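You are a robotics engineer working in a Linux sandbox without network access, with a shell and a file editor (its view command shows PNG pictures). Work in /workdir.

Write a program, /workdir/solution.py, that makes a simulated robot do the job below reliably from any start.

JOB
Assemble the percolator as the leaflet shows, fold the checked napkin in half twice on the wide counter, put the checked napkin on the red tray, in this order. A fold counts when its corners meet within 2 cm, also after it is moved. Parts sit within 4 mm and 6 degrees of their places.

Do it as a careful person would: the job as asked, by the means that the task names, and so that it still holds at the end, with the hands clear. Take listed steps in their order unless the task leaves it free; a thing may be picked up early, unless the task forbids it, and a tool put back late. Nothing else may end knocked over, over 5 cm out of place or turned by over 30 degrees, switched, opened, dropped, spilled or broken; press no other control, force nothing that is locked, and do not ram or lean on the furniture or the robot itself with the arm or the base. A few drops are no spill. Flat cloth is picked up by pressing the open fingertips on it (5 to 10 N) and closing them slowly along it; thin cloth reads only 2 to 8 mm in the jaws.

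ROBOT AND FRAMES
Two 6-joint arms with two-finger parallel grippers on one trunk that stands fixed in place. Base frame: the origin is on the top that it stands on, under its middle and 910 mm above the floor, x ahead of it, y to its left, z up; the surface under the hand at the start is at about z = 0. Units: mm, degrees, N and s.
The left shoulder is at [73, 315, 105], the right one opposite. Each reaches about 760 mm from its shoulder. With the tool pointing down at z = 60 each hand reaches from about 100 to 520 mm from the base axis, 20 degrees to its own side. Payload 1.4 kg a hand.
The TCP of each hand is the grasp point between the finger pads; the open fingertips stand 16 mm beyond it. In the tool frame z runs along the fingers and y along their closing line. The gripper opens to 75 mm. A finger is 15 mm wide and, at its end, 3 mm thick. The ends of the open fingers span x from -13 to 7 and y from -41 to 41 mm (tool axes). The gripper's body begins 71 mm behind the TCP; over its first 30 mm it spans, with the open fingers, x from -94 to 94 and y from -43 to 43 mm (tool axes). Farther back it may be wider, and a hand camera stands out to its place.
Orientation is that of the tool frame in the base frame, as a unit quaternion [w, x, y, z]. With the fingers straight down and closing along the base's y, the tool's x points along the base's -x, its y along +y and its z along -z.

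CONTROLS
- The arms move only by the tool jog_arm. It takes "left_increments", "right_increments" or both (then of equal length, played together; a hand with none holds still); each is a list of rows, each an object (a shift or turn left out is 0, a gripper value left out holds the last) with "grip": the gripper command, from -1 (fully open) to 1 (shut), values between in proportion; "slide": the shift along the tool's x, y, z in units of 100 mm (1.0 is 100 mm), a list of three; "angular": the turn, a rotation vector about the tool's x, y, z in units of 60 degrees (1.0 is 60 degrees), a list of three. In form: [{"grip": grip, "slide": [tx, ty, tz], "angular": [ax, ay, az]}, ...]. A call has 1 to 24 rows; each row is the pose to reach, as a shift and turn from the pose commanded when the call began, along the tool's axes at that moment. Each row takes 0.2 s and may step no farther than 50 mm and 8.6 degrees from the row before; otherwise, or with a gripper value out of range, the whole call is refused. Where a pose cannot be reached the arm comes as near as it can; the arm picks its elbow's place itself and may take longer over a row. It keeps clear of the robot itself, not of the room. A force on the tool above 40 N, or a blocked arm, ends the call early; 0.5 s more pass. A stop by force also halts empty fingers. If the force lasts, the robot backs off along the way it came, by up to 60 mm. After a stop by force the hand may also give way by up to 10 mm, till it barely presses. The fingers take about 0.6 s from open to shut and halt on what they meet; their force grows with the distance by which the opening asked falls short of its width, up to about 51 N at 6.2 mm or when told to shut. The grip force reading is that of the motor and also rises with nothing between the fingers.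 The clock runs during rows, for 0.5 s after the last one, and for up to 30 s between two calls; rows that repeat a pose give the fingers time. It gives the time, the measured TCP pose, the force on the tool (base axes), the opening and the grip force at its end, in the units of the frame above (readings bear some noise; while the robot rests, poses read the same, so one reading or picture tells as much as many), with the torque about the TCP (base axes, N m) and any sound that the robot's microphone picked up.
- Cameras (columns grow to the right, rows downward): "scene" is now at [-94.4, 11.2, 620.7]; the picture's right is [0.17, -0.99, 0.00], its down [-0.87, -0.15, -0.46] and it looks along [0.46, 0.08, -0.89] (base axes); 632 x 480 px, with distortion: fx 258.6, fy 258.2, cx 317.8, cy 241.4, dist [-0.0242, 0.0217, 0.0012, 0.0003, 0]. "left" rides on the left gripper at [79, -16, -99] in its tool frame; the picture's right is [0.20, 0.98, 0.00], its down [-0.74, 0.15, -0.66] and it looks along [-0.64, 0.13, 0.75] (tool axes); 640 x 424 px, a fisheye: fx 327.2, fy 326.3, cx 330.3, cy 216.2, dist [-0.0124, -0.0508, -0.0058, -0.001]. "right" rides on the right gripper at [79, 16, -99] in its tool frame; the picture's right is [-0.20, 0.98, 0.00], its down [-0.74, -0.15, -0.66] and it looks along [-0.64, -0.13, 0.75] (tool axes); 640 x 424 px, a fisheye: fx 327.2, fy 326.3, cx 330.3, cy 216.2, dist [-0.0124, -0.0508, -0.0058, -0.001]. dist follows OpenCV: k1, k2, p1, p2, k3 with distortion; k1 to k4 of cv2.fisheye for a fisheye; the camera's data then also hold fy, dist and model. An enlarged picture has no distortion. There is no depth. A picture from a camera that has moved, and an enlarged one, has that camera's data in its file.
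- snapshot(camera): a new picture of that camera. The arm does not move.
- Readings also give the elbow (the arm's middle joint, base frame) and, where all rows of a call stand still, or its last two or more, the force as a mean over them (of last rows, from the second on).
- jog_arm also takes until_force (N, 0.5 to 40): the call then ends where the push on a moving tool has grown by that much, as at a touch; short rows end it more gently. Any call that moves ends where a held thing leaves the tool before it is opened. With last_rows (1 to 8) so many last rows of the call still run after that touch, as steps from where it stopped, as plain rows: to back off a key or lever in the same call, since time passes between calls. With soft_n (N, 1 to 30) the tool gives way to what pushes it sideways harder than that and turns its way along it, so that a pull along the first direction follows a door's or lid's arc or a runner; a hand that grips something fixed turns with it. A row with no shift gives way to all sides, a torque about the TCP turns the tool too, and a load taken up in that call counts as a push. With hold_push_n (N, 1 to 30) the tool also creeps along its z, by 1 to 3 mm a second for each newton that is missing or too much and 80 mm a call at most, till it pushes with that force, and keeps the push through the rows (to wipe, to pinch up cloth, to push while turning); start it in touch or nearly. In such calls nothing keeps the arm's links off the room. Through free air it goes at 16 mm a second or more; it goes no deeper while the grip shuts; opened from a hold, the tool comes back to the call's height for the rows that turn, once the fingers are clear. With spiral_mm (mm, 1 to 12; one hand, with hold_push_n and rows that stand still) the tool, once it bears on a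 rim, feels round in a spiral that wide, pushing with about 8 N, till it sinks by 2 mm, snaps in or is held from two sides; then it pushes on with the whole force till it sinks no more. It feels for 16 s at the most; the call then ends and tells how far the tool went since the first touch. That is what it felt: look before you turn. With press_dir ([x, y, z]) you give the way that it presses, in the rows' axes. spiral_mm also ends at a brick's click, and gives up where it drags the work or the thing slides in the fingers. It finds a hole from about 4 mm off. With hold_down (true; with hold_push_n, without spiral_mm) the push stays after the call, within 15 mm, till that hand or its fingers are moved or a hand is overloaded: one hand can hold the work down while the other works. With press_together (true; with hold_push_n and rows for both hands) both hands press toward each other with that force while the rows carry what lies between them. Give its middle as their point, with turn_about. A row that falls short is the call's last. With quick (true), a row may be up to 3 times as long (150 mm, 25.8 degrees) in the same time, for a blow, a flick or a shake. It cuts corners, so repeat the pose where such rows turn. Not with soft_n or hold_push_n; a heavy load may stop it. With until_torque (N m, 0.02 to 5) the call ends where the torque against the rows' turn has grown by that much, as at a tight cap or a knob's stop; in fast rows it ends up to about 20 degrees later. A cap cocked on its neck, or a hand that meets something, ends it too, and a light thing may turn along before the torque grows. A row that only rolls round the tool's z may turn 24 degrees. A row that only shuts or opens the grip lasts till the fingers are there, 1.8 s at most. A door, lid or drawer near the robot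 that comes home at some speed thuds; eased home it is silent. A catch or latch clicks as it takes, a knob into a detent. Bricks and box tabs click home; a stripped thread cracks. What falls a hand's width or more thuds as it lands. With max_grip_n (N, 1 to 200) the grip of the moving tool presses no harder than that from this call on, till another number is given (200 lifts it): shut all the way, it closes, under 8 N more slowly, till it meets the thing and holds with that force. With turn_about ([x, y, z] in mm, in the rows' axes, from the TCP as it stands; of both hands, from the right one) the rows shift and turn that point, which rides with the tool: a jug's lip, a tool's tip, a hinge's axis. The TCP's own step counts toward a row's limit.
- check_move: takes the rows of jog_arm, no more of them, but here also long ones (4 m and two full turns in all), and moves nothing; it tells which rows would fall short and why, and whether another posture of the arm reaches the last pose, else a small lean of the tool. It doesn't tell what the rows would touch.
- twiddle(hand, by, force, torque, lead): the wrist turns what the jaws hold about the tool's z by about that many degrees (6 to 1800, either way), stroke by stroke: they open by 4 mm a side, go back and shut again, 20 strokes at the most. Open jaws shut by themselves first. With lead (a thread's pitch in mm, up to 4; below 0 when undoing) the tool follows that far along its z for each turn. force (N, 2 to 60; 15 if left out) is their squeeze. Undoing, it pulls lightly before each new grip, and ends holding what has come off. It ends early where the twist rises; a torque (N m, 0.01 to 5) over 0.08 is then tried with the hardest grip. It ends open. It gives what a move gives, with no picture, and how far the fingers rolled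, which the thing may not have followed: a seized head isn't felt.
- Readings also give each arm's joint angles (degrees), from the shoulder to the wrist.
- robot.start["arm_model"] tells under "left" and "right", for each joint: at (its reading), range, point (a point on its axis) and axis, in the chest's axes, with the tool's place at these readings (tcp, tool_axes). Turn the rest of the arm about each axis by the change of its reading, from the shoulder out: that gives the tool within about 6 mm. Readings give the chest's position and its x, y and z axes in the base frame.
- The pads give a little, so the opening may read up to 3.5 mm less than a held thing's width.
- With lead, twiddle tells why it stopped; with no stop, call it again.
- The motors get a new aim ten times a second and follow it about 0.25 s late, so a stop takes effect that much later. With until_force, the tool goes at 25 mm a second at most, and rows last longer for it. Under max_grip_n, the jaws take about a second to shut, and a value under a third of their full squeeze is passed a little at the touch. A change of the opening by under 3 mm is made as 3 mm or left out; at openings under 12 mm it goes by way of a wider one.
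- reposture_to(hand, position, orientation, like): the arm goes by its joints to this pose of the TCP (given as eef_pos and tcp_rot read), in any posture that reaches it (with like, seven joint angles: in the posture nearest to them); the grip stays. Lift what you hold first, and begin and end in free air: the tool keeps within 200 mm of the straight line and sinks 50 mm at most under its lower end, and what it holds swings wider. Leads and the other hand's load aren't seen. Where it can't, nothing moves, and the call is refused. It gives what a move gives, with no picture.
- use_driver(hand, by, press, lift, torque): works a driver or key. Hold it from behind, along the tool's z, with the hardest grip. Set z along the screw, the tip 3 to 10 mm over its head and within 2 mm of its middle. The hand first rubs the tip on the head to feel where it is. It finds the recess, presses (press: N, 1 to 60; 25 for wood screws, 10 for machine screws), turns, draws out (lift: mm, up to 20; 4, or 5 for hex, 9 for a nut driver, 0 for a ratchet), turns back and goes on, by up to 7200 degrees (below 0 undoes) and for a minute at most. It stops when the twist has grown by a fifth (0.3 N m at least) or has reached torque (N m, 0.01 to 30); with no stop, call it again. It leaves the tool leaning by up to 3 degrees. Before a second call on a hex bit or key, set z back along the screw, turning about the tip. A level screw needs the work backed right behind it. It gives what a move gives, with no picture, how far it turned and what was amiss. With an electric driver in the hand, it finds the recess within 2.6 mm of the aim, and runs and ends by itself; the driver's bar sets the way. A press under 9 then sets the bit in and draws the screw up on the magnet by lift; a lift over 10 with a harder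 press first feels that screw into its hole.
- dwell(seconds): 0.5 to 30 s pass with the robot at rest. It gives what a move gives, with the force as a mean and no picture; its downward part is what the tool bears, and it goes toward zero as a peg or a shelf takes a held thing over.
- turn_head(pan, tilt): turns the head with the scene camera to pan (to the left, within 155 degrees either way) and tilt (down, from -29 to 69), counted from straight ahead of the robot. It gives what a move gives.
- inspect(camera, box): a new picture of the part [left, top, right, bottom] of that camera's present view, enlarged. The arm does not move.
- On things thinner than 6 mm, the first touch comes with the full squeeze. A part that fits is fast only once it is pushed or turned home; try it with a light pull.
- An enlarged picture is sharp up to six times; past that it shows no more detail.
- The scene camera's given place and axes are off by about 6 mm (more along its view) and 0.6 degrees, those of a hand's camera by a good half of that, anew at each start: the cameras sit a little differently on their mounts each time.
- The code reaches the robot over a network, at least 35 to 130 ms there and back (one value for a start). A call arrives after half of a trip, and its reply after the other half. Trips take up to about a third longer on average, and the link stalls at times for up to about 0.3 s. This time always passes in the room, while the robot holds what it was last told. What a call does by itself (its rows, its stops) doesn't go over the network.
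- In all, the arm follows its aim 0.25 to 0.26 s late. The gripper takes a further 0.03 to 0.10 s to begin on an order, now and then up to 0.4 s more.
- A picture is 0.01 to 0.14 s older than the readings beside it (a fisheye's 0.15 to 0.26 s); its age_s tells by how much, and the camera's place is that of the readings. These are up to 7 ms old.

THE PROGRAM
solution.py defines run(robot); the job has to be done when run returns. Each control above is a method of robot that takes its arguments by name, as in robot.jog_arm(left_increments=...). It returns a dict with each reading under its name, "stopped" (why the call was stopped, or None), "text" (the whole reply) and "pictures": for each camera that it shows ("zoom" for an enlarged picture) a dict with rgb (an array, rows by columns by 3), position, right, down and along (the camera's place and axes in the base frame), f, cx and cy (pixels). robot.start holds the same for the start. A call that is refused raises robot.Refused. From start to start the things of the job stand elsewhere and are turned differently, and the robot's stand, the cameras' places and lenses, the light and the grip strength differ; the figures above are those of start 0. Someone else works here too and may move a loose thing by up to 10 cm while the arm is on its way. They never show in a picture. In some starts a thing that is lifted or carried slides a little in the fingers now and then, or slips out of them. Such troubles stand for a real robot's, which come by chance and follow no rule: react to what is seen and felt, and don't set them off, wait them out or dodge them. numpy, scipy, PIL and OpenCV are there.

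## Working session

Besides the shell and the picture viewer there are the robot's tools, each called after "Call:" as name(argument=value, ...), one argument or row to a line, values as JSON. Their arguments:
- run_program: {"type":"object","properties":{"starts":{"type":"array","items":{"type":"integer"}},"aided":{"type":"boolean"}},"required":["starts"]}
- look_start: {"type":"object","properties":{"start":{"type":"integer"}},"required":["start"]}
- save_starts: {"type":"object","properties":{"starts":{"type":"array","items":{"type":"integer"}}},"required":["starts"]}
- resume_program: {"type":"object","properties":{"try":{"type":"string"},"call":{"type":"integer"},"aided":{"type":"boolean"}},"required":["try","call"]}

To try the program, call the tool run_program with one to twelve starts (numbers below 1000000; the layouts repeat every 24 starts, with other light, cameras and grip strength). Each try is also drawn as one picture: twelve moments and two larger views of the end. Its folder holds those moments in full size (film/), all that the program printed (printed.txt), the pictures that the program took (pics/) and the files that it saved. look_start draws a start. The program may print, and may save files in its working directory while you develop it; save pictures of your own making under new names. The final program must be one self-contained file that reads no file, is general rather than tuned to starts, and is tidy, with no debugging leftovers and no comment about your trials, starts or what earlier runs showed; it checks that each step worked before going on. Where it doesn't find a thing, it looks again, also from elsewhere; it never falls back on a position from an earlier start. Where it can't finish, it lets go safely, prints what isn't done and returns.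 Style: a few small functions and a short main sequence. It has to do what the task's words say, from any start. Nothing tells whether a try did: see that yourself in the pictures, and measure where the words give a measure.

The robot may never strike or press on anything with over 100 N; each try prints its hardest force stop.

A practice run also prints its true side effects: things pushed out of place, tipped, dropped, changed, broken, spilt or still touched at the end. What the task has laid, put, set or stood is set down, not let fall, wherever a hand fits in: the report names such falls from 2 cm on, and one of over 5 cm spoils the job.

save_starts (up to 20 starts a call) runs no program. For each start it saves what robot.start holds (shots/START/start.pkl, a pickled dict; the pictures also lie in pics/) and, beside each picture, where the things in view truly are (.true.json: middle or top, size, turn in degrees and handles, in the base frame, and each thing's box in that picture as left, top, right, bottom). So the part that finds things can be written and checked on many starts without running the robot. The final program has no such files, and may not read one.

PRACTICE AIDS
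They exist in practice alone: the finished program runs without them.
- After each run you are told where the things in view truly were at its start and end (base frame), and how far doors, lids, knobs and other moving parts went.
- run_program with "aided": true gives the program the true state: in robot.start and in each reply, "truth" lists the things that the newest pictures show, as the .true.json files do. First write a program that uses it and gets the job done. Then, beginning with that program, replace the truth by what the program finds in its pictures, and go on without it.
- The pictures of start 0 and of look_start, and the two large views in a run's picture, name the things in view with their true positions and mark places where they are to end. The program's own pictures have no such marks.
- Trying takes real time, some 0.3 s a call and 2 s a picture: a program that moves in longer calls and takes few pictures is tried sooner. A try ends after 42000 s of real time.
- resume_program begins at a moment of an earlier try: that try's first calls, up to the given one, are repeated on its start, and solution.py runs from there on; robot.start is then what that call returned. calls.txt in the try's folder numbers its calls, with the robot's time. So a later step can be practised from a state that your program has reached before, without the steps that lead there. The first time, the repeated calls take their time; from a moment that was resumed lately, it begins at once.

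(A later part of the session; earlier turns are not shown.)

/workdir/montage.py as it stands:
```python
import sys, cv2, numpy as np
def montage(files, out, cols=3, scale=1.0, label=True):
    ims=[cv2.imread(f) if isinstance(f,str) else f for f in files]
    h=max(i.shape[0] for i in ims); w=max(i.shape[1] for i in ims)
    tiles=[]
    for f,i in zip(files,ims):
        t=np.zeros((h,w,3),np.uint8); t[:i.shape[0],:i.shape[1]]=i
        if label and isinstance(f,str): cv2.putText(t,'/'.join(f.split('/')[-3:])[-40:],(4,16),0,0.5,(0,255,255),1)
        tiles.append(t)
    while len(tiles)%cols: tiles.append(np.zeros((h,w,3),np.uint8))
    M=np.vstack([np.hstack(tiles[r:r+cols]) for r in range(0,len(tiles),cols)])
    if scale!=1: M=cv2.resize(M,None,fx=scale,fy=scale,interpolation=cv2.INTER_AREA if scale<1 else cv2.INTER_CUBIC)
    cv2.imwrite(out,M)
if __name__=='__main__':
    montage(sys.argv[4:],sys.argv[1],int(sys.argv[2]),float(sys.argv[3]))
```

View /workdir/pics/m.png

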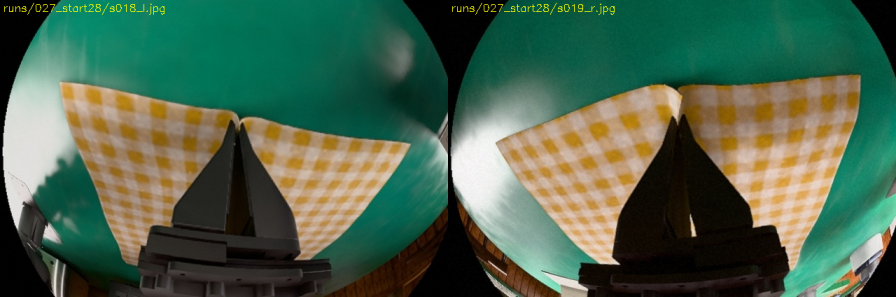

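```bash
cd /workdir && wc -l dev/src/* dev/m_*.py && cat dev/src/a_geometry.py dev/src/b_robot.py
```

```text
  179 dev/src/a_geometry.py
  255 dev/src/b_robot.py
  155 dev/src/c_parts.py
  234 dev/src/d_assembly.py
   77 dev/src/e_cloth_vision.py
   11 dev/m_asm.py
   11 dev/m_f1.py
   57 dev/m_lib.py
   16 dev/m_t.py
  995 total
"""Assemble the percolator, fold the checked napkin twice and lay it on the red tray."""
import os, pickle  # dbg
import re
from collections import namedtuple

import cv2
import numpy as np
from scipy.spatial.transform import Rotation

UP = np.array([0.0, 0.0, 1.0])
FLAT = np.array([1.0, 1.0, 0.0])


class Trouble(Exception):
    """A step went wrong in a way that may be worth another attempt."""


def attempt(step, *arguments, tries):
    """Do a step, beginning it anew after trouble."""
    for left in reversed(range(tries)):
        try:
            return step(*arguments)
        except Trouble as trouble:
            say('TROUBLE', step.__name__, trouble)  # dbg
            if not left:
                raise
            print(f'Trying again: {trouble}')


def say(*a):  # dbg
    with np.printoptions(precision=1, suppress=True, linewidth=200), open('out.txt', 'a') as f:  # dbg
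        print(' '.join(' '.join(f'{x:.2f}' if isinstance(x, (float, np.floating)) else str(x) for x in a).split()), file=f)  # dbg
# ---------------------------------------------------------------- geometry

def rigid(R=np.eye(3), p=(0, 0, 0)):
    T = np.eye(4)
    T[:3, :3], T[:3, 3] = R, p
    return T


def inv(T):
    return rigid(T[:3, :3].T, -T[:3, :3].T @ T[:3, 3])


def apply(T, points):
    return np.asarray(points, float) @ T[:3, :3].T + T[:3, 3]


def rotvec(v):
    return Rotation.from_rotvec(v).as_matrix()


def turn_of(R):
    return Rotation.from_matrix(R).as_rotvec()


def about_z(degrees):
    return rotvec(UP * np.radians(degrees))


def norm(v):
    return np.linalg.norm(v, axis=-1)


def unit(v):
    return np.asarray(v, float) / np.linalg.norm(v)


def heading(v):
    return np.degrees(np.arctan2(v[1], v[0]))


def towards(degrees):
    return about_z(degrees)[:, 0]


def at_height(p, z):
    return np.array([p[0], p[1], z], float)


def shift(T, d):
    return rigid(T[:3, :3], T[:3, 3] + d)


def gap(A, B):
    """Shift and turn (base axes) that lead from pose A to pose B."""
    return np.r_[B[:3, 3] - A[:3, 3], turn_of(B[:3, :3] @ A[:3, :3].T)]


def nudge(T, d):
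    return rigid(rotvec(d[3:]) @ T[:3, :3], T[:3, 3] + d[:3])


def line(A, B, step):
    d = gap(A, B)
    n = int(norm(d[:3]) / step) + 1
    return [nudge(A, d * (i + 1) / n) for i in range(n)]


def circle(centre, radius, n=24):
    a = np.linspace(0, 2 * np.pi, n, endpoint=False)
    return np.asarray(centre, float) + radius * np.c_[np.cos(a), np.sin(a), 0 * a]


def lattice(*axes):
    return np.array(np.meshgrid(*axes, indexing='ij'), float).reshape(len(axes), -1).T


def plane(lo, hi, z, res):
    x, y = np.meshgrid(np.arange(lo[0], hi[0], res), np.arange(lo[1], hi[1], res), indexing='ij')
    return np.dstack([x, y, 0 * x + z])


TIP = np.array([-3.0, 0.0, 16.0])  # between the fingertips, in the tool frame


def tips_at(p, yaw, lean=0):
    """Tool pose with the fingertips at p, pointing down but leaning towards yaw."""
    R = Rotation.from_euler('ZY', [yaw, 180 - lean], degrees=True).as_matrix()
    return rigid(R, np.asarray(p, float) - R @ TIP)


# ---------------------------------------------------------------- pictures

def sample(image, uv):
    """The image's values at the pixels uv; NaN outside it."""
    uv = np.asarray(uv, np.float32)
    return cv2.remap(image, uv[..., 0], uv[..., 1], cv2.INTER_LINEAR,
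                     borderMode=cv2.BORDER_CONSTANT, borderValue=(np.nan,) * 4)


class View:
    """A picture with its camera, and a mask of what is hidden by the hand or its load."""

    def __init__(self, picture):
        self.rgb = picture['rgb'].astype(np.float32)
        self.hidden = np.zeros(self.rgb.shape[:2], np.uint8)
        self.f = np.array([picture['f'], picture.get('fy', picture['f'])])
        self.centre = np.array([picture['cx'], picture['cy']])
        self.model, self.k = picture.get('model'), picture.get('dist')
        axes = np.array([picture['right'], picture['down'], picture['along']]).T
        self.pose = rigid(Rotation.from_matrix(axes).as_matrix(), picture['position'])

    @property
    def eye(self):
        return self.pose[:3, 3]

    def pixels(self, points):
        c, k = (np.asarray(points, float) - self.eye) @ self.pose[:3, :3], self.k
        if self.model == 'fisheye':
            r = np.hypot(c[..., 0], c[..., 1]) + 1e-9
            t = np.arctan2(r, c[..., 2])
            xy = c[..., :2] * (t * np.polyval([*k[::-1], 1], np.minimum(t, 1.3) ** 2) / r)[..., None]
        else:
            xy = c[..., :2] / np.maximum(c[..., 2:], 1e-3)
            if self.model == 'radial':
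                r2 = np.sum(xy * xy, -1, keepdims=True)
                p = np.array([k[3], k[2]])
                xy = xy * (np.polyval([k[4], k[1], k[0], 1], r2) + 2 * (xy @ p)[..., None]) + p * r2
        return xy * self.f + self.centre

    def box(self, points):
        """The part of the picture that holds these points."""
        uv, size = self.pixels(points), np.array(self.rgb.shape[1::-1])
        lo = np.clip(uv.min(0), 0, size - 60)
        return [int(u) for u in (*lo, *np.clip(uv.max(0), lo + 60, size))]

    def hide(self, points):
        hull = cv2.convexHull(np.clip(self.pixels(points), -3000, 3000).astype(np.int32))
        cv2.fillConvexPoly(self.hidden, hull, 1)

    def top_down(self, grid):
        """The colours at the points of a level grid; NaN where they aren't seen."""
        image = sample(np.where(self.hidden[..., None] > 0, np.float32('nan'), self.rgb), self.pixels(grid))
        d = grid - self.eye
        image[(-d[..., 2] < 0.25 * norm(d)) | (d @ self.pose[:3, 2] < 0.45 * norm(d))] = np.nan
        return image


# ---------------------------------------------------------------- the robot

JOINTS = [0, 1, 3, 4, 5, 6]  # the joints that move
DRIFT = np.diag(np.r_[np.full(6, np.radians(0.15)), 2, 2, 2] ** 2)
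FINGER = np.array([(x, y, z) for z, xs, ys in ((17.5, (7, -9), (-1, 3.5)), (-45, (8, -60), (-1.5, 20)))
                   for x in xs for y in ys])
FINGER_OUTLINES = [  # (y, z) of the open fingers' edges as the left camera sees them against the tool's plane x = 0
    np.array([(-53.9, -23.2), (-46.9, -4.7), (-44.4, 10.3), (-42.4, 23.3), (-40.9, 24.1),
              (-39.4, 23.3), (-36.7, 10.3), (-34.9, -4.7), (-33.7, -23.2)]),
    np.array([(27, -23.2), (30.7, -4.7), (35, 11.5), (41, 22.8), (43.2, 24.8),
              (44.7, 23.5), (46.7, 11.5), (49.7, -4.7), (57, -21.2)])]
HAND_BALLS = np.array([(-15, 22, -25, 24), (-15, -22, -25, 24), (-25, 30, -85, 30), (-25, -30, -85, 30),
                       (-44, 0, -125, 42), (30, 0, -120, 15), (80, 0, -114, 32)], float)


def read_pose(reply, side):
    w, x, y, z = reply[side + '_tcp_rot']
    return rigid(Rotation.from_quat([x, y, z, w]).as_matrix(), reply[side + '_eef_pos'])


class Arm:
    """One arm. Its true pose is the read one with joint offsets and a shift that are learnt from pictures."""

    def __init__(self, rig, side):
        start = rig.robot.start
        model, chest = start['arm_model'][side], np.array(start['chest position'])
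        self.rig, self.side = rig, side
        self.zero, self.limits = np.radians(model['at'])[JOINTS], np.radians(model['range'])[JOINTS]
        self.points = np.array(model['point'])[JOINTS] + chest
        self.axes = np.array([unit(model['axis'][j]) for j in JOINTS])
        self.tool = rigid(Rotation.from_matrix(np.array(model['tool_axes']).T).as_matrix(), model['tcp'] + chest)
        self.base = self.points[0] * FLAT
        self.lens = View(start['pictures'][side])
        self.camera = inv(read_pose(start, side)) @ self.lens.pose
        self.offsets, self.bias, self.mount = np.zeros(6), np.zeros(3), np.zeros(3)
        self.cov = np.diag(np.r_[np.radians([1.5, 2, 2, 4, 3, 4]), 8, 8, 3] ** 2)

    def chain(self, q):
        """The tool's pose, its Jacobian and the joints' places at the angles q."""
        T, axes, points = np.eye(4), [], []
        for axis, point, angle in zip(self.axes, self.points, q - self.zero):
            axes.append(T[:3, :3] @ axis)
            points.append(apply(T, point))
            R = rotvec(axis * angle)
            T = T @ rigid(R, point - R @ point)
        T = T @ self.tool
        return T, np.c_[np.cross(axes, T[:3, 3] - points), axes].T, np.array(points)

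    def invert(self, T, q):
        weight = np.array([1, 1, 1, 200, 200, 200])
        for _ in range(40):
            now, J, _ = self.chain(q)
            e, J = gap(now, T) * weight, J * weight[:, None]
            if np.abs(e).max() < 0.05:
                break
            dq = np.linalg.solve(J.T @ J + 25 * np.eye(6), J.T @ e)
            q = q + dq * min(1, 0.4 / np.abs(dq).max())
        return q, np.abs(e).max() < 0.5

    def solve(self, T):
        """The joint readings for the true pose T, and the degrees they have to spare."""
        q, found = self.invert(shift(T, -self.bias), np.radians([self.bearing(T[:3, 3]), 25, 80, 70, 90, 0]))
        q = q - self.offsets
        return q, np.degrees(min(*(q - self.limits[:, 0]), *(self.limits[:, 1] - q))) if found else -99

    def update(self, reply):
        self.read, self.width = read_pose(reply, self.side), reply[self.side + '_width']
        self.q = self.invert(self.read, np.radians(reply[self.side + '_joint angles'])[JOINTS])[0]

    @property
    def pose(self):
        return shift(self.chain(self.q + self.offsets)[0], self.bias)

    @property
    def tip(self):
        return apply(self.pose, TIP)

    def bearing(self, p):
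        return heading(p - self.base)

    def upright(self, p, roll=0, lean=0):
        """A pose with the tips at p that leans outward by `lean`, or by as much more as the joints need."""
        for angle in np.arange(lean, 90, 2):
            R = Rotation.from_euler('ZYZ', [self.bearing(p), 180 - angle, -roll], degrees=True).as_matrix()
            T = rigid(R, p - R @ TIP)
            if self.solve(T)[1] > 3:
                return T
        raise Trouble(f'the {self.side} hand cannot reach {np.round(p)}')

    def swing(self, goal):
        """A path to the goal that curves round the arm's base."""
        ends = [(self.bearing(T[:3, 3]), norm((T[:3, 3] - self.base)[:2]), T[2, 3]) for T in (self.pose, goal)]
        first, last = (about_z(-end[0]) @ T[:3, :3] for end, T in zip(ends, (self.pose, goal)))
        turn = turn_of(last @ first.T)
        return [rigid(about_z(a) @ rotvec(turn * i / 4) @ first, self.base + r * towards(a) + UP * z)
                for i, (a, r, z) in enumerate(np.linspace(*ends, 5))][1:]

    def clearance(self, T, posts=()):
        """The room (mm) between the hand at T and its own arm or the posts (place, radius, top)."""
        q, spare = self.solve(T)
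        if spare < 2:
            return spare - 100
        balls, radii = apply(T, HAND_BALLS[:, :3]), HAND_BALLS[:, 3]
        shoulder, elbow = self.chain(q)[2][1:3]
        link = elbow - shoulder
        along = np.clip((balls - shoulder) @ link / (link @ link), 0, 1)
        room = [norm(balls - shoulder - along[:, None] * link) - 36]
        for place, radius, top in (*posts, (self.base, 58, 150)):
            room.append(np.hypot(np.maximum(norm((balls - place)[:, :2]) - radius, 0), np.maximum(balls[:, 2] - top, 0)))
        return np.min(room - radii)

    def sensitivity(self, p):
        """How the place and turn of the hand at the point p depend on the offsets and the shift."""
        T, J, _ = self.chain(self.q + self.offsets)
        J[:3] += np.cross(J[3:].T, p - T[:3, 3]).T
        return np.c_[J, np.eye(6, 3)]

    def learn(self, p, error, sigma):
        """Kalman update with the seen error of the hand's place and turn at the point p."""
        H, cov = self.sensitivity(p), self.cov + DRIFT
        gain = cov @ H.T @ np.linalg.inv(H @ cov @ H.T + np.diag(sigma) ** 2)
        step = gain @ error
        self.offsets, self.bias, self.cov = self.offsets + step[:6], self.bias + step[6:], cov - gain @ H @ cov

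    def learn_height(self, p, z, sigma):
        self.learn(p, [0, 0, z - p[2], 0, 0, 0], [99, 99, sigma, 1, 1, 1])

    def look(self, points=None):
        """A picture of the hand's camera, enlarged on the points if there are any."""
        robot = self.rig.robot
        self.lens.pose = self.pose @ shift(self.camera, self.mount)
        if points is None:
            view = View(robot.snapshot(camera=self.side)['pictures'][self.side])
        else:
            view = View(robot.inspect(camera=self.side, box=self.lens.box(points))['pictures']['zoom'])
        view.pose = self.pose @ shift(inv(self.read) @ view.pose, self.mount)
        for sign in (-1, 1):
            view.hide(apply(self.pose, (FINGER + [0, self.width / 2, 0]) * [1, sign, 1]))
        return view

    def find_mount(self):
        """Work out where the camera sits from where it shows the fully open fingers."""
        view, mirror = self.look(), np.array([1, 1 if self.side == 'left' else -1, 1])
        grid = np.roll(plane((-75, -45), (75, 40), 0, 0.25), 1, -1) * mirror
        image = np.sqrt(np.nan_to_num(sample(view.rgb, view.pixels(apply(self.pose, grid)))))
        gy, gz = np.gradient(cv2.GaussianBlur(image, (0, 0), 1.5), axis=(0, 1))
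        eye, rows, values = apply(inv(self.pose), view.eye), [], []
        for outline in FINGER_OUTLINES:
            score = 0
            for a, b in zip(outline, outline[1:]):
                t = unit(b - a)
                edge = np.sqrt(norm(gy * t[1] - gz * t[0])) - 0.5 * np.sqrt(norm(gy * t[0] + gz * t[1]))
                for i, j in np.round((np.linspace(a, b, 10)[1:-1] + [75, 45]) * 4).astype(int):
                    score = score + edge[i - 48:i + 49, j - 48:j + 49]
            seen = np.array(np.unravel_index(cv2.GaussianBlur(score, (0, 0), 1).argmax(), score.shape)) / 4 - 12
            ray = unit(np.r_[0, outline[4] + seen] * mirror - eye)
            rows.append(np.eye(3) - np.outer(ray, ray))
            values.append(rows[-1] @ (np.r_[0, outline[4]] * mirror - eye))
        A, b = np.vstack(rows), np.concatenate(values)
        move = np.linalg.solve(A.T @ A + 0.0025 * np.eye(3), A.T @ b)
        say('mount', self.side, move, np.abs(A @ move - b).max())  # dbg
        if np.abs(A @ move - b).max() > 0.8:
            return False
        self.mount = self.mount + move
        return True


class Rig:
    """Both arms and the scene camera."""

    def __init__(self, robot):
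        self.robot, self.clicked = robot, False
        self.arms = self.left, self.right = Arm(self, 'left'), Arm(self, 'right')
        self.lens = View(robot.start['pictures']['scene'])
        for arm in self.arms:
            arm.update(robot.start)

    def jog(self, rows, **options):
        try:
            reply = self.robot.jog_arm(**{arm.side + '_increments': r for arm, r in rows.items()}, **options)
        except self.robot.Refused as refusal:
            say('REFUSED', str(refusal)[:200])  # dbg
            raise Trouble(str(refusal))
        for arm in self.arms:
            arm.update(reply)
        self.clicked |= bool(re.search('^heard.*(snap|click)', reply['text'], re.MULTILINE))
        notes = [l[:230] for l in reply['text'].split('\n') if 'reach' in l or 'leant' in l or l.startswith('heard')]  # dbg
        if reply['stopped'] or notes: say('NOTE', str(reply['stopped'])[:130], notes)  # dbg
        if reply['stopped']:
            raise Trouble(reply['stopped'])

    def go(self, paths, step=40, turn=8, width=None):
        """Lead the arms together through their true poses, by at most `step` mm and `turn` degrees a row."""
        arms = list(paths)
        origin = now = [arm.read for arm in arms]
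        rows = []
        for goals in zip(*(path if isinstance(path, list) else [path] for path in paths.values())):
            gaps = np.array([gap(T, arm.chain(arm.solve(goal)[0])[0]) for arm, T, goal in zip(arms, now, goals)])
            n = int(max(*norm(gaps[:, :3]) / step, *np.degrees(norm(gaps[:, 3:])) / turn)) + 1
            rows += [[nudge(T, d * (i + 1) / n) for T, d in zip(now, gaps)] for i in range(n)]
            now = rows[-1]
        for i in range(0, len(rows), 24):
            batch = rows[i:i + 24]
            self.jog({arm: [jog_row(inv(origin[k]) @ row[k], width) for row in batch] for k, arm in enumerate(arms)})
            origin = batch[-1]

    def settle(self, goals, tolerance=1.5, **options):
        """Go to the goals, and make up for what the soft joints fall short by."""
        self.go(goals, **options)
        for _ in range(2):
            short = {arm: T for arm, T in goals.items()
                     if norm(gap(arm.pose, T) * [1, 1, 1, 100, 100, 100]) > tolerance}
            if short:
                self.go(short)

    def jaws(self, arm, *widths):
        self.jog({arm: [jog_row(np.eye(4), width) for width in widths]})

    def push(self, arm, force, widths):
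        """Press straight down with that force for one row per opening (None keeps the grip)."""
        self.jog({arm: [jog_row(np.eye(4), width) for width in widths]},
                 hold_push_n=force, press_dir=(-arm.pose[2, :3]).tolist())

    def touch(self, arm, z, force=3, rows=5):
        """Lower the fingertips on to a surface at the height z, and learn the hand's height from it."""
        self.push(arm, force, [None] * rows)
        corners = apply(arm.pose, lattice((-8, 6), (-arm.width / 2, arm.width / 2), [16]))
        say('  touch', arm.side, corners[:, 2].min() - z)  # dbg
        arm.learn_height(corners[corners[:, 2].argmin()], z, 0.3)

    def rise(self, arm, z):
        """Take the hand straight up to the height z, leaning it as far as that needs."""
        if arm.tip[2] < z:
            R = about_z(-arm.bearing(arm.tip)) @ arm.pose[:3, :3]
            lean, roll = np.degrees(np.arctan2(R[0, 2], -R[2, 2])), -np.degrees(np.arctan2(R[0, 1], R[1, 1]))
            heights = np.linspace(arm.tip[2], z, 4)[1:]
            self.go({arm: [arm.upright(at_height(arm.tip, h), roll, lean) for h in heights]}, step=25)

    def park(self):
        """Hold the hands high, out of the scene camera's way."""
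        goals = {arm: tips_at(arm.base + [280, 0, 375], 0, 70) for arm in self.arms}
        self.go({arm: arm.swing(T) for arm, T in goals.items() if norm(gap(arm.pose, T)[:3]) > 30}, step=45)

    def scene(self, xs, ys, zs=(0,)):
        """An enlarged picture of the scene camera that holds this region."""
        return View(self.robot.inspect(camera='scene', box=self.lens.box(lattice(xs, ys, zs)))['pictures']['zoom'])


def jog_row(T, width):
    row = {'slide': (T[:3, 3] / 100).tolist(), 'angular': (np.degrees(turn_of(T[:3, :3])) / 60).tolist()}
    if width is not None:
        row['grip'] = float(1 - 2 * width / 75)
    return row
```

```bash
cd /workdir && cat dev/src/e_cloth_vision.py dev/m_lib.py dev/m_f1.py dev/m_asm.py see.sh
```

```text
# ---------------------------------------------------------------- seeing the napkin

Layers = namedtuple('Layers', 'cloth counter checks')


def blur(image, sigma):
    return cv2.GaussianBlur(image.astype(np.float32), (0, 0), sigma)


def disk(radius):
    return cv2.getStructuringElement(cv2.MORPH_ELLIPSE, (2 * round(radius) + 1,) * 2)


def layers(view, grid):
    """On a level grid: where the checked cloth shows, where the green counter does, and the checks' contrast."""
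    res = grid[1, 0, 0] - grid[0, 0, 0]
    image = view.top_down(grid)
    seen = np.isfinite(image).all(-1)
    r, g, b = np.moveaxis(np.nan_to_num(image) + 4, -1, 0)
    counter, yellow = (r < 0.7 * g) & (b < 1.1 * g) & seen, (g - b) / (g + b)
    dots = (yellow > 0.2) & (r > 0.9 * g) & (r < 1.7 * g) & (g > 50) & seen
    level = blur(g * dots, 20 / res) / (blur(dots, 20 / res) + 1e-6)
    cloth = (cv2.dilate(dots.astype(np.uint8), disk(12 / res)) > 0) & ~counter & (g > 0.7 * level) & seen
    share = blur(cloth, 12 / res) + 1e-6
    checks = (yellow - blur(yellow * cloth, 12 / res) / share) * cloth
    return Layers(cloth, counter, checks / np.sqrt(blur(checks ** 2, 12 / res) / share + 1e-3))


COUNTER = plane((80, -480), (660, 100), 1, 2)


def calibrate(arm, reference):
    """Match the hand camera's picture of the napkin to the scene camera's, and learn the arm's errors from it."""
    view, move = arm.look(), np.zeros(6)
    start, H = view.pose, arm.sensitivity(view.eye)
    prior = np.linalg.inv(H @ (arm.cov + DRIFT) @ H.T + np.diag([1, 1, 1, .005, .005, .005]) ** 2)
    for scale in np.repeat((7, 4, 2, 1), 5):
        seen, rays = layers(view, COUNTER), COUNTER - view.eye
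        known, both = (seen.cloth | seen.counter) & (reference.cloth | reference.counter), seen.cloth & reference.cloth
        terms = [(3 * seen.cloth, 3 * reference.cloth, known), (seen.checks, reference.checks, both)]
        A, b = prior.copy(), -prior @ move
        for mine, theirs, mask in terms[:2 if scale <= 2 else 1]:
            mine, theirs = (blur(image * mask, scale) / (blur(mask, scale) + 1e-3) for image in (mine, theirs))
            (gx, gy), error, d = np.array(np.gradient((mine + theirs) / 2, 2))[:, mask], (mine - theirs)[mask], rays[mask]
            slope = np.c_[gx, gy, -(gx * d[:, 0] + gy * d[:, 1]) / d[:, 2]]
            J = np.c_[slope, np.cross(d, slope)]
            weighted = J.T * 0.5 / scale ** 2 / ((norm(d) / 200) ** 2 + 0.5) / (1 + (error / 0.7) ** 2)
            A, b = A + weighted @ J, b + weighted @ error
        move = move + np.linalg.solve(A, b)
        view.pose = nudge(start, move)
    match = np.corrcoef(seen.checks[both], reference.checks[both])[0, 1] if both.sum() > 200 else 0
    say('cal', arm.side, move * [1, 1, 1, 57, 57, 57], match, both.sum())  # dbg
    if match > 0.75:
        arm.learn(start[:3, 3], move, [.5, .5, .5, .005, .005, .005])
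    return match > 0.75


def silhouette(seen):
    """The points on the rim of the largest piece of cloth."""
    mask = cv2.morphologyEx(seen.cloth.astype(np.uint8), cv2.MORPH_OPEN, disk(1))
    rims = cv2.findContours(mask, cv2.RETR_EXTERNAL, cv2.CHAIN_APPROX_NONE)[0]
    rim = max(rims, key=cv2.contourArea, default=[])
    if len(rim) < 150:
        raise Trouble('the napkin is not in sight')
    return COUNTER[rim[:, 0, 1], rim[:, 0, 0]] * FLAT


def corners_of(rim):
    """The near left, near right, far right and far left corner of a roughly oblong rim."""
    box = np.c_[cv2.boxPoints(cv2.minAreaRect(rim[:, :2].astype(np.float32))), np.zeros(4)]
    yaw, corners = (heading(box[1] - box[0]) + 45) % 90 - 45, []
    for angle in (135, 225, 315, 45):
        reach = rim @ towards(yaw + angle)
        corners.append(rim[reach > reach.max() - 2].mean(0) + 2 * towards(yaw + angle))
    return np.array(corners)


def nap(rig):
    t = [t for t in rig.robot.truth if t['name'] == 'checked napkin']
    return (np.array(t[0]['own_corners']), {k: v for k, v in t[0].items() if k not in ('name', 'own_corners', 'box')}) if t else (None, None)
def variant(): return int(os.getcwd().split('start')[-1].split('_')[0]) // 24
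def shot(rig, tag, full=False):
    v = rig.scene((110, 600), (-460, 60)); C, t = nap(rig)
    cv2.imwrite(f's{rig.robot.n:03d}_{tag}.jpg', v.rgb[..., ::-1].astype(np.uint8))
    say(tag, None if C is None else C.astype(int).tolist(), '' if C is None else norm(C - np.roll(C, -1, 0)).round(), rig.left.width, rig.right.width, t if full else ''); return v
def hand(arm, tag):
    cv2.imwrite(f's{arm.rig.robot.n:03d}_{tag}.jpg', arm.look().rgb[..., ::-1].astype(np.uint8))
def keep(rig, name): pickle.dump([(a.offsets, a.bias, a.mount, a.cov, a.camera, a.lens, a.zero, a.points, a.axes, a.tool, a.limits, a.base) for a in rig.arms] + [rig.lens, rig.robot.start['arm_model'], rig.robot.start['chest position']], open(f'/workdir/dev/{name}.pkl', 'wb')) if 0 else pickle.dump(([(a.offsets, a.bias, a.mount, a.cov) for a in rig.arms], dict(rig.robot.start)), open(f'/workdir/dev/{name}.pkl', 'wb'))
def resume(robot, name):
    cal, start = pickle.load(open(f'/workdir/dev/{name}.pkl', 'rb')); log = Log(robot); now = log.start; log.start = start; rig = Rig(log)
    for a, c in zip(rig.arms, cal): a.offsets, a.bias, a.mount, a.cov = c; a.update(now)
    return rig
def pinch(rig, poses, w, force=7, step=4):
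    arms = list(poses); down = unit(sum(-a.pose[2, :3] for a in arms)).tolist()
    rig.jog({a: [jog_row(np.eye(4), w)] * 6 for a in arms}, hold_push_n=force, press_dir=down); t0 = [a.tip for a in arms]
    say('pressed', *[np.r_[a.tip - apply(poses[a], TIP) * FLAT, np.degrees(a.pose[2, 1])] for a in arms])
    rig.jog({a: [jog_row(np.eye(4), x) for x in [*np.arange(w - step, 12, -step), 0, 0, 0]] for a in arms}, hold_push_n=force, press_dir=down)
    say('pinch', [a.width for a in arms], 'moved', *[a.tip - t for a, t in zip(arms, t0)])
def reach(arm, p, yaw, lean=0):
    axis = towards(arm.bearing(p) + 90)
    for extra in range(0, 80, 2):
        R = rotvec(-axis * np.radians(extra)) @ tips_at(p, yaw, lean)[:3, :3]; T = rigid(R, p - R @ TIP)
        if arm.solve(T)[1] > 3: return T
    say('unreachable', arm.side, p, yaw); return tips_at(p, yaw, lean)
def tilted(h, p, yaw, lean, axis, tilt):
    for extra in range(0, 50, 2):
        R = rotvec(axis * np.radians(tilt)) @ tips_at(p, yaw, lean + extra)[:3, :3]; T = rigid(R, p - R @ TIP)
        if h.solve(T)[1] > 3:
            if extra: say('extra lean', h.side, p, extra)
            return T
    say('unreachable', h.side, p, yaw); return tips_at(p, yaw, lean)
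def crease_fold(rig, ref, C, inset, w, force, leans=None, bias=6, land=230, first=False, half=171):
    L, R = rig.arms
    u = unit(C[3] - C[0] + C[2] - C[1]); a = heading(u); mid = {L: (C[0] + C[3]) / 2, R: (C[1] + C[2]) / 2}; v = unit(mid[L] - mid[R])
    p = {L: mid[L] - v * inset - u * bias, R: mid[R] + v * inset - u * bias}; yaw = {L: a - 90, R: a + 90}
    lean = leans or {h: next(l for l in range(0, 40, 2) if h.solve(tips_at(p[h], yaw[h], l))[1] > 5) for h in p}; say(lean.values())
    out = {L: v * (0 if first else 50), R: -v * (0 if first else 50)}
    rig.go({L: L.swing(reach(L, p[L] + UP * 240 + out[L], yaw[L] + 30, 0)), R: R.swing(reach(R, p[R] + UP * 240 + out[R], yaw[R] - 50, 0))}, width=75)
    rig.go({h: reach(h, p[h] + UP * 120 + out[h], yaw[h], lean[h]) for h in p})
    for h in p:
        if first: h.find_mount()
        calibrate(h, ref)
    rig.go({h: tips_at(p[h] + UP * 35, yaw[h], lean[h]) for h in p}, width=w, step=25)
    for h in p: calibrate(h, ref)
    poses = {h: tips_at(p[h] + UP * 10, yaw[h], lean[h]) for h in p}; rig.settle(poses, step=25)
    pinch(rig, poses, w, force); shot(rig, 'pinched'); hand(L, 'l'); hand(R, 'r')
    rig.go({h: tips_at(p[h] + UP * 35, yaw[h], lean[h]) for h in p}, step=15)
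    s0 = land - (p[L] + p[R])[0] / 2; H = half - w / 2 + 10
    def carry(way): rig.go({h: [tilted(h, p[h] + u * s + UP * z, yaw[h], lean[h], -v, t) for s, z, t in way] for h in p}, step=15)
    carry([(0, 60, 10), (0, 110, 25), (0, H + 15, 40), (s0 + H + 45, H + 20, 40)]); say(L.tip - p[L], R.tip - p[R]); shot(rig, 'up')
    carry([(s0 + H + 5, H - 12, 40), (s0 + H - 35, H - 40, 40), (s0 + 10, 20, 45), (s0, 13, 45)]); say(L.tip - p[L], R.tip - p[R]); shot(rig, 'down')
    rig.jog({h: [jog_row(np.eye(4), 18)] * 2 for h in p})
    rig.go({h: h.pose @ rigid(p=(0, 0, -45)) for h in p}, step=15)
    rig.go({h: shift(h.pose, UP * 70 + out[h]) for h in p}); rig.park()
def run(robot):
    rig = Rig(Log(robot)); L, R = rig.arms; V = variant()
    rig.rise(L, L.tip[2] + 80); rig.park()
    ref = layers(shot(rig, 'start'), COUNTER); C = corners_of(silhouette(ref))
    crease_fold(rig, ref, C, *[(25, 60, 9), (25, 70, 9), (15, 60, 9)][V], first=True)
    ref = layers(shot(rig, 'fold1', True), COUNTER); C = corners_of(silhouette(ref)); keep(rig, f'cal{V}'); say(rig.robot.n)
    c = C.mean(0); y0 = [45, -45, 45][V]; turn = [-90, 90, -90][V]; goal = np.array([310, -190, 0])
    rig.go({R: R.swing(reach(R, c + UP * 150, y0))}, width=75); rig.settle({R: tips_at(c + UP * 10, y0)}, step=25)
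    rig.push(R, 5, [75] * 5); A = R.pose; M = lambda f: rigid(about_z(turn * f), c + (goal - c) * f) @ rigid(p=-c)
    rig.jog({R: [jog_row(inv(A) @ M(min(1, i / 20)) @ A, 75) for i in range(1, 23)]}, hold_push_n=5)
    rig.go({R: shift(R.pose, UP * 60)}); rig.rise(R, 150); rig.park(); shot(rig, 'turned'); say(rig.robot.n)
def run(robot):
    rig = Rig(Log(robot)); L = rig.left
    try:
        rig.rise(L, L.tip[2] + 80); rig.park()
        ref = layers(rig.scene((130, 560), (-450, 40)), COUNTER)
        rig.go({L: L.swing(L.upright(np.array([300, -60, 260.]), 15, 30))})
        rig.go({L: L.upright(np.array([300, -60, 170.]), 15, 10)}); L.find_mount(); calibrate(L, ref)
        rig.go({L: L.upright(np.array([330, -20, 170.]), -15, 12)}); calibrate(L, ref)
        rig.rise(L, 250)
        Assembly(rig).run(); say('DONE', rig.robot.n, rig.robot.t)
    except Trouble as e: say('FAILED', e)
#!/bin/bash
# see.sh COLS SCALE [run glob] : montage of s*.jpg of the newest run(s) + out.txt
n=$(ls runs | tail -1 | cut -c1-3); g=${3:-$n}
for d in runs/${g}*; do echo "== $d"; cut -c1-${W:-170} $d/out.txt | grep -v -E "${V:-^$}"; done
python3 montage.py pics/m.png $1 $2 $(ls runs/${g}*/s[0-9]*.jpg | grep -E "${P:-.}")
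```

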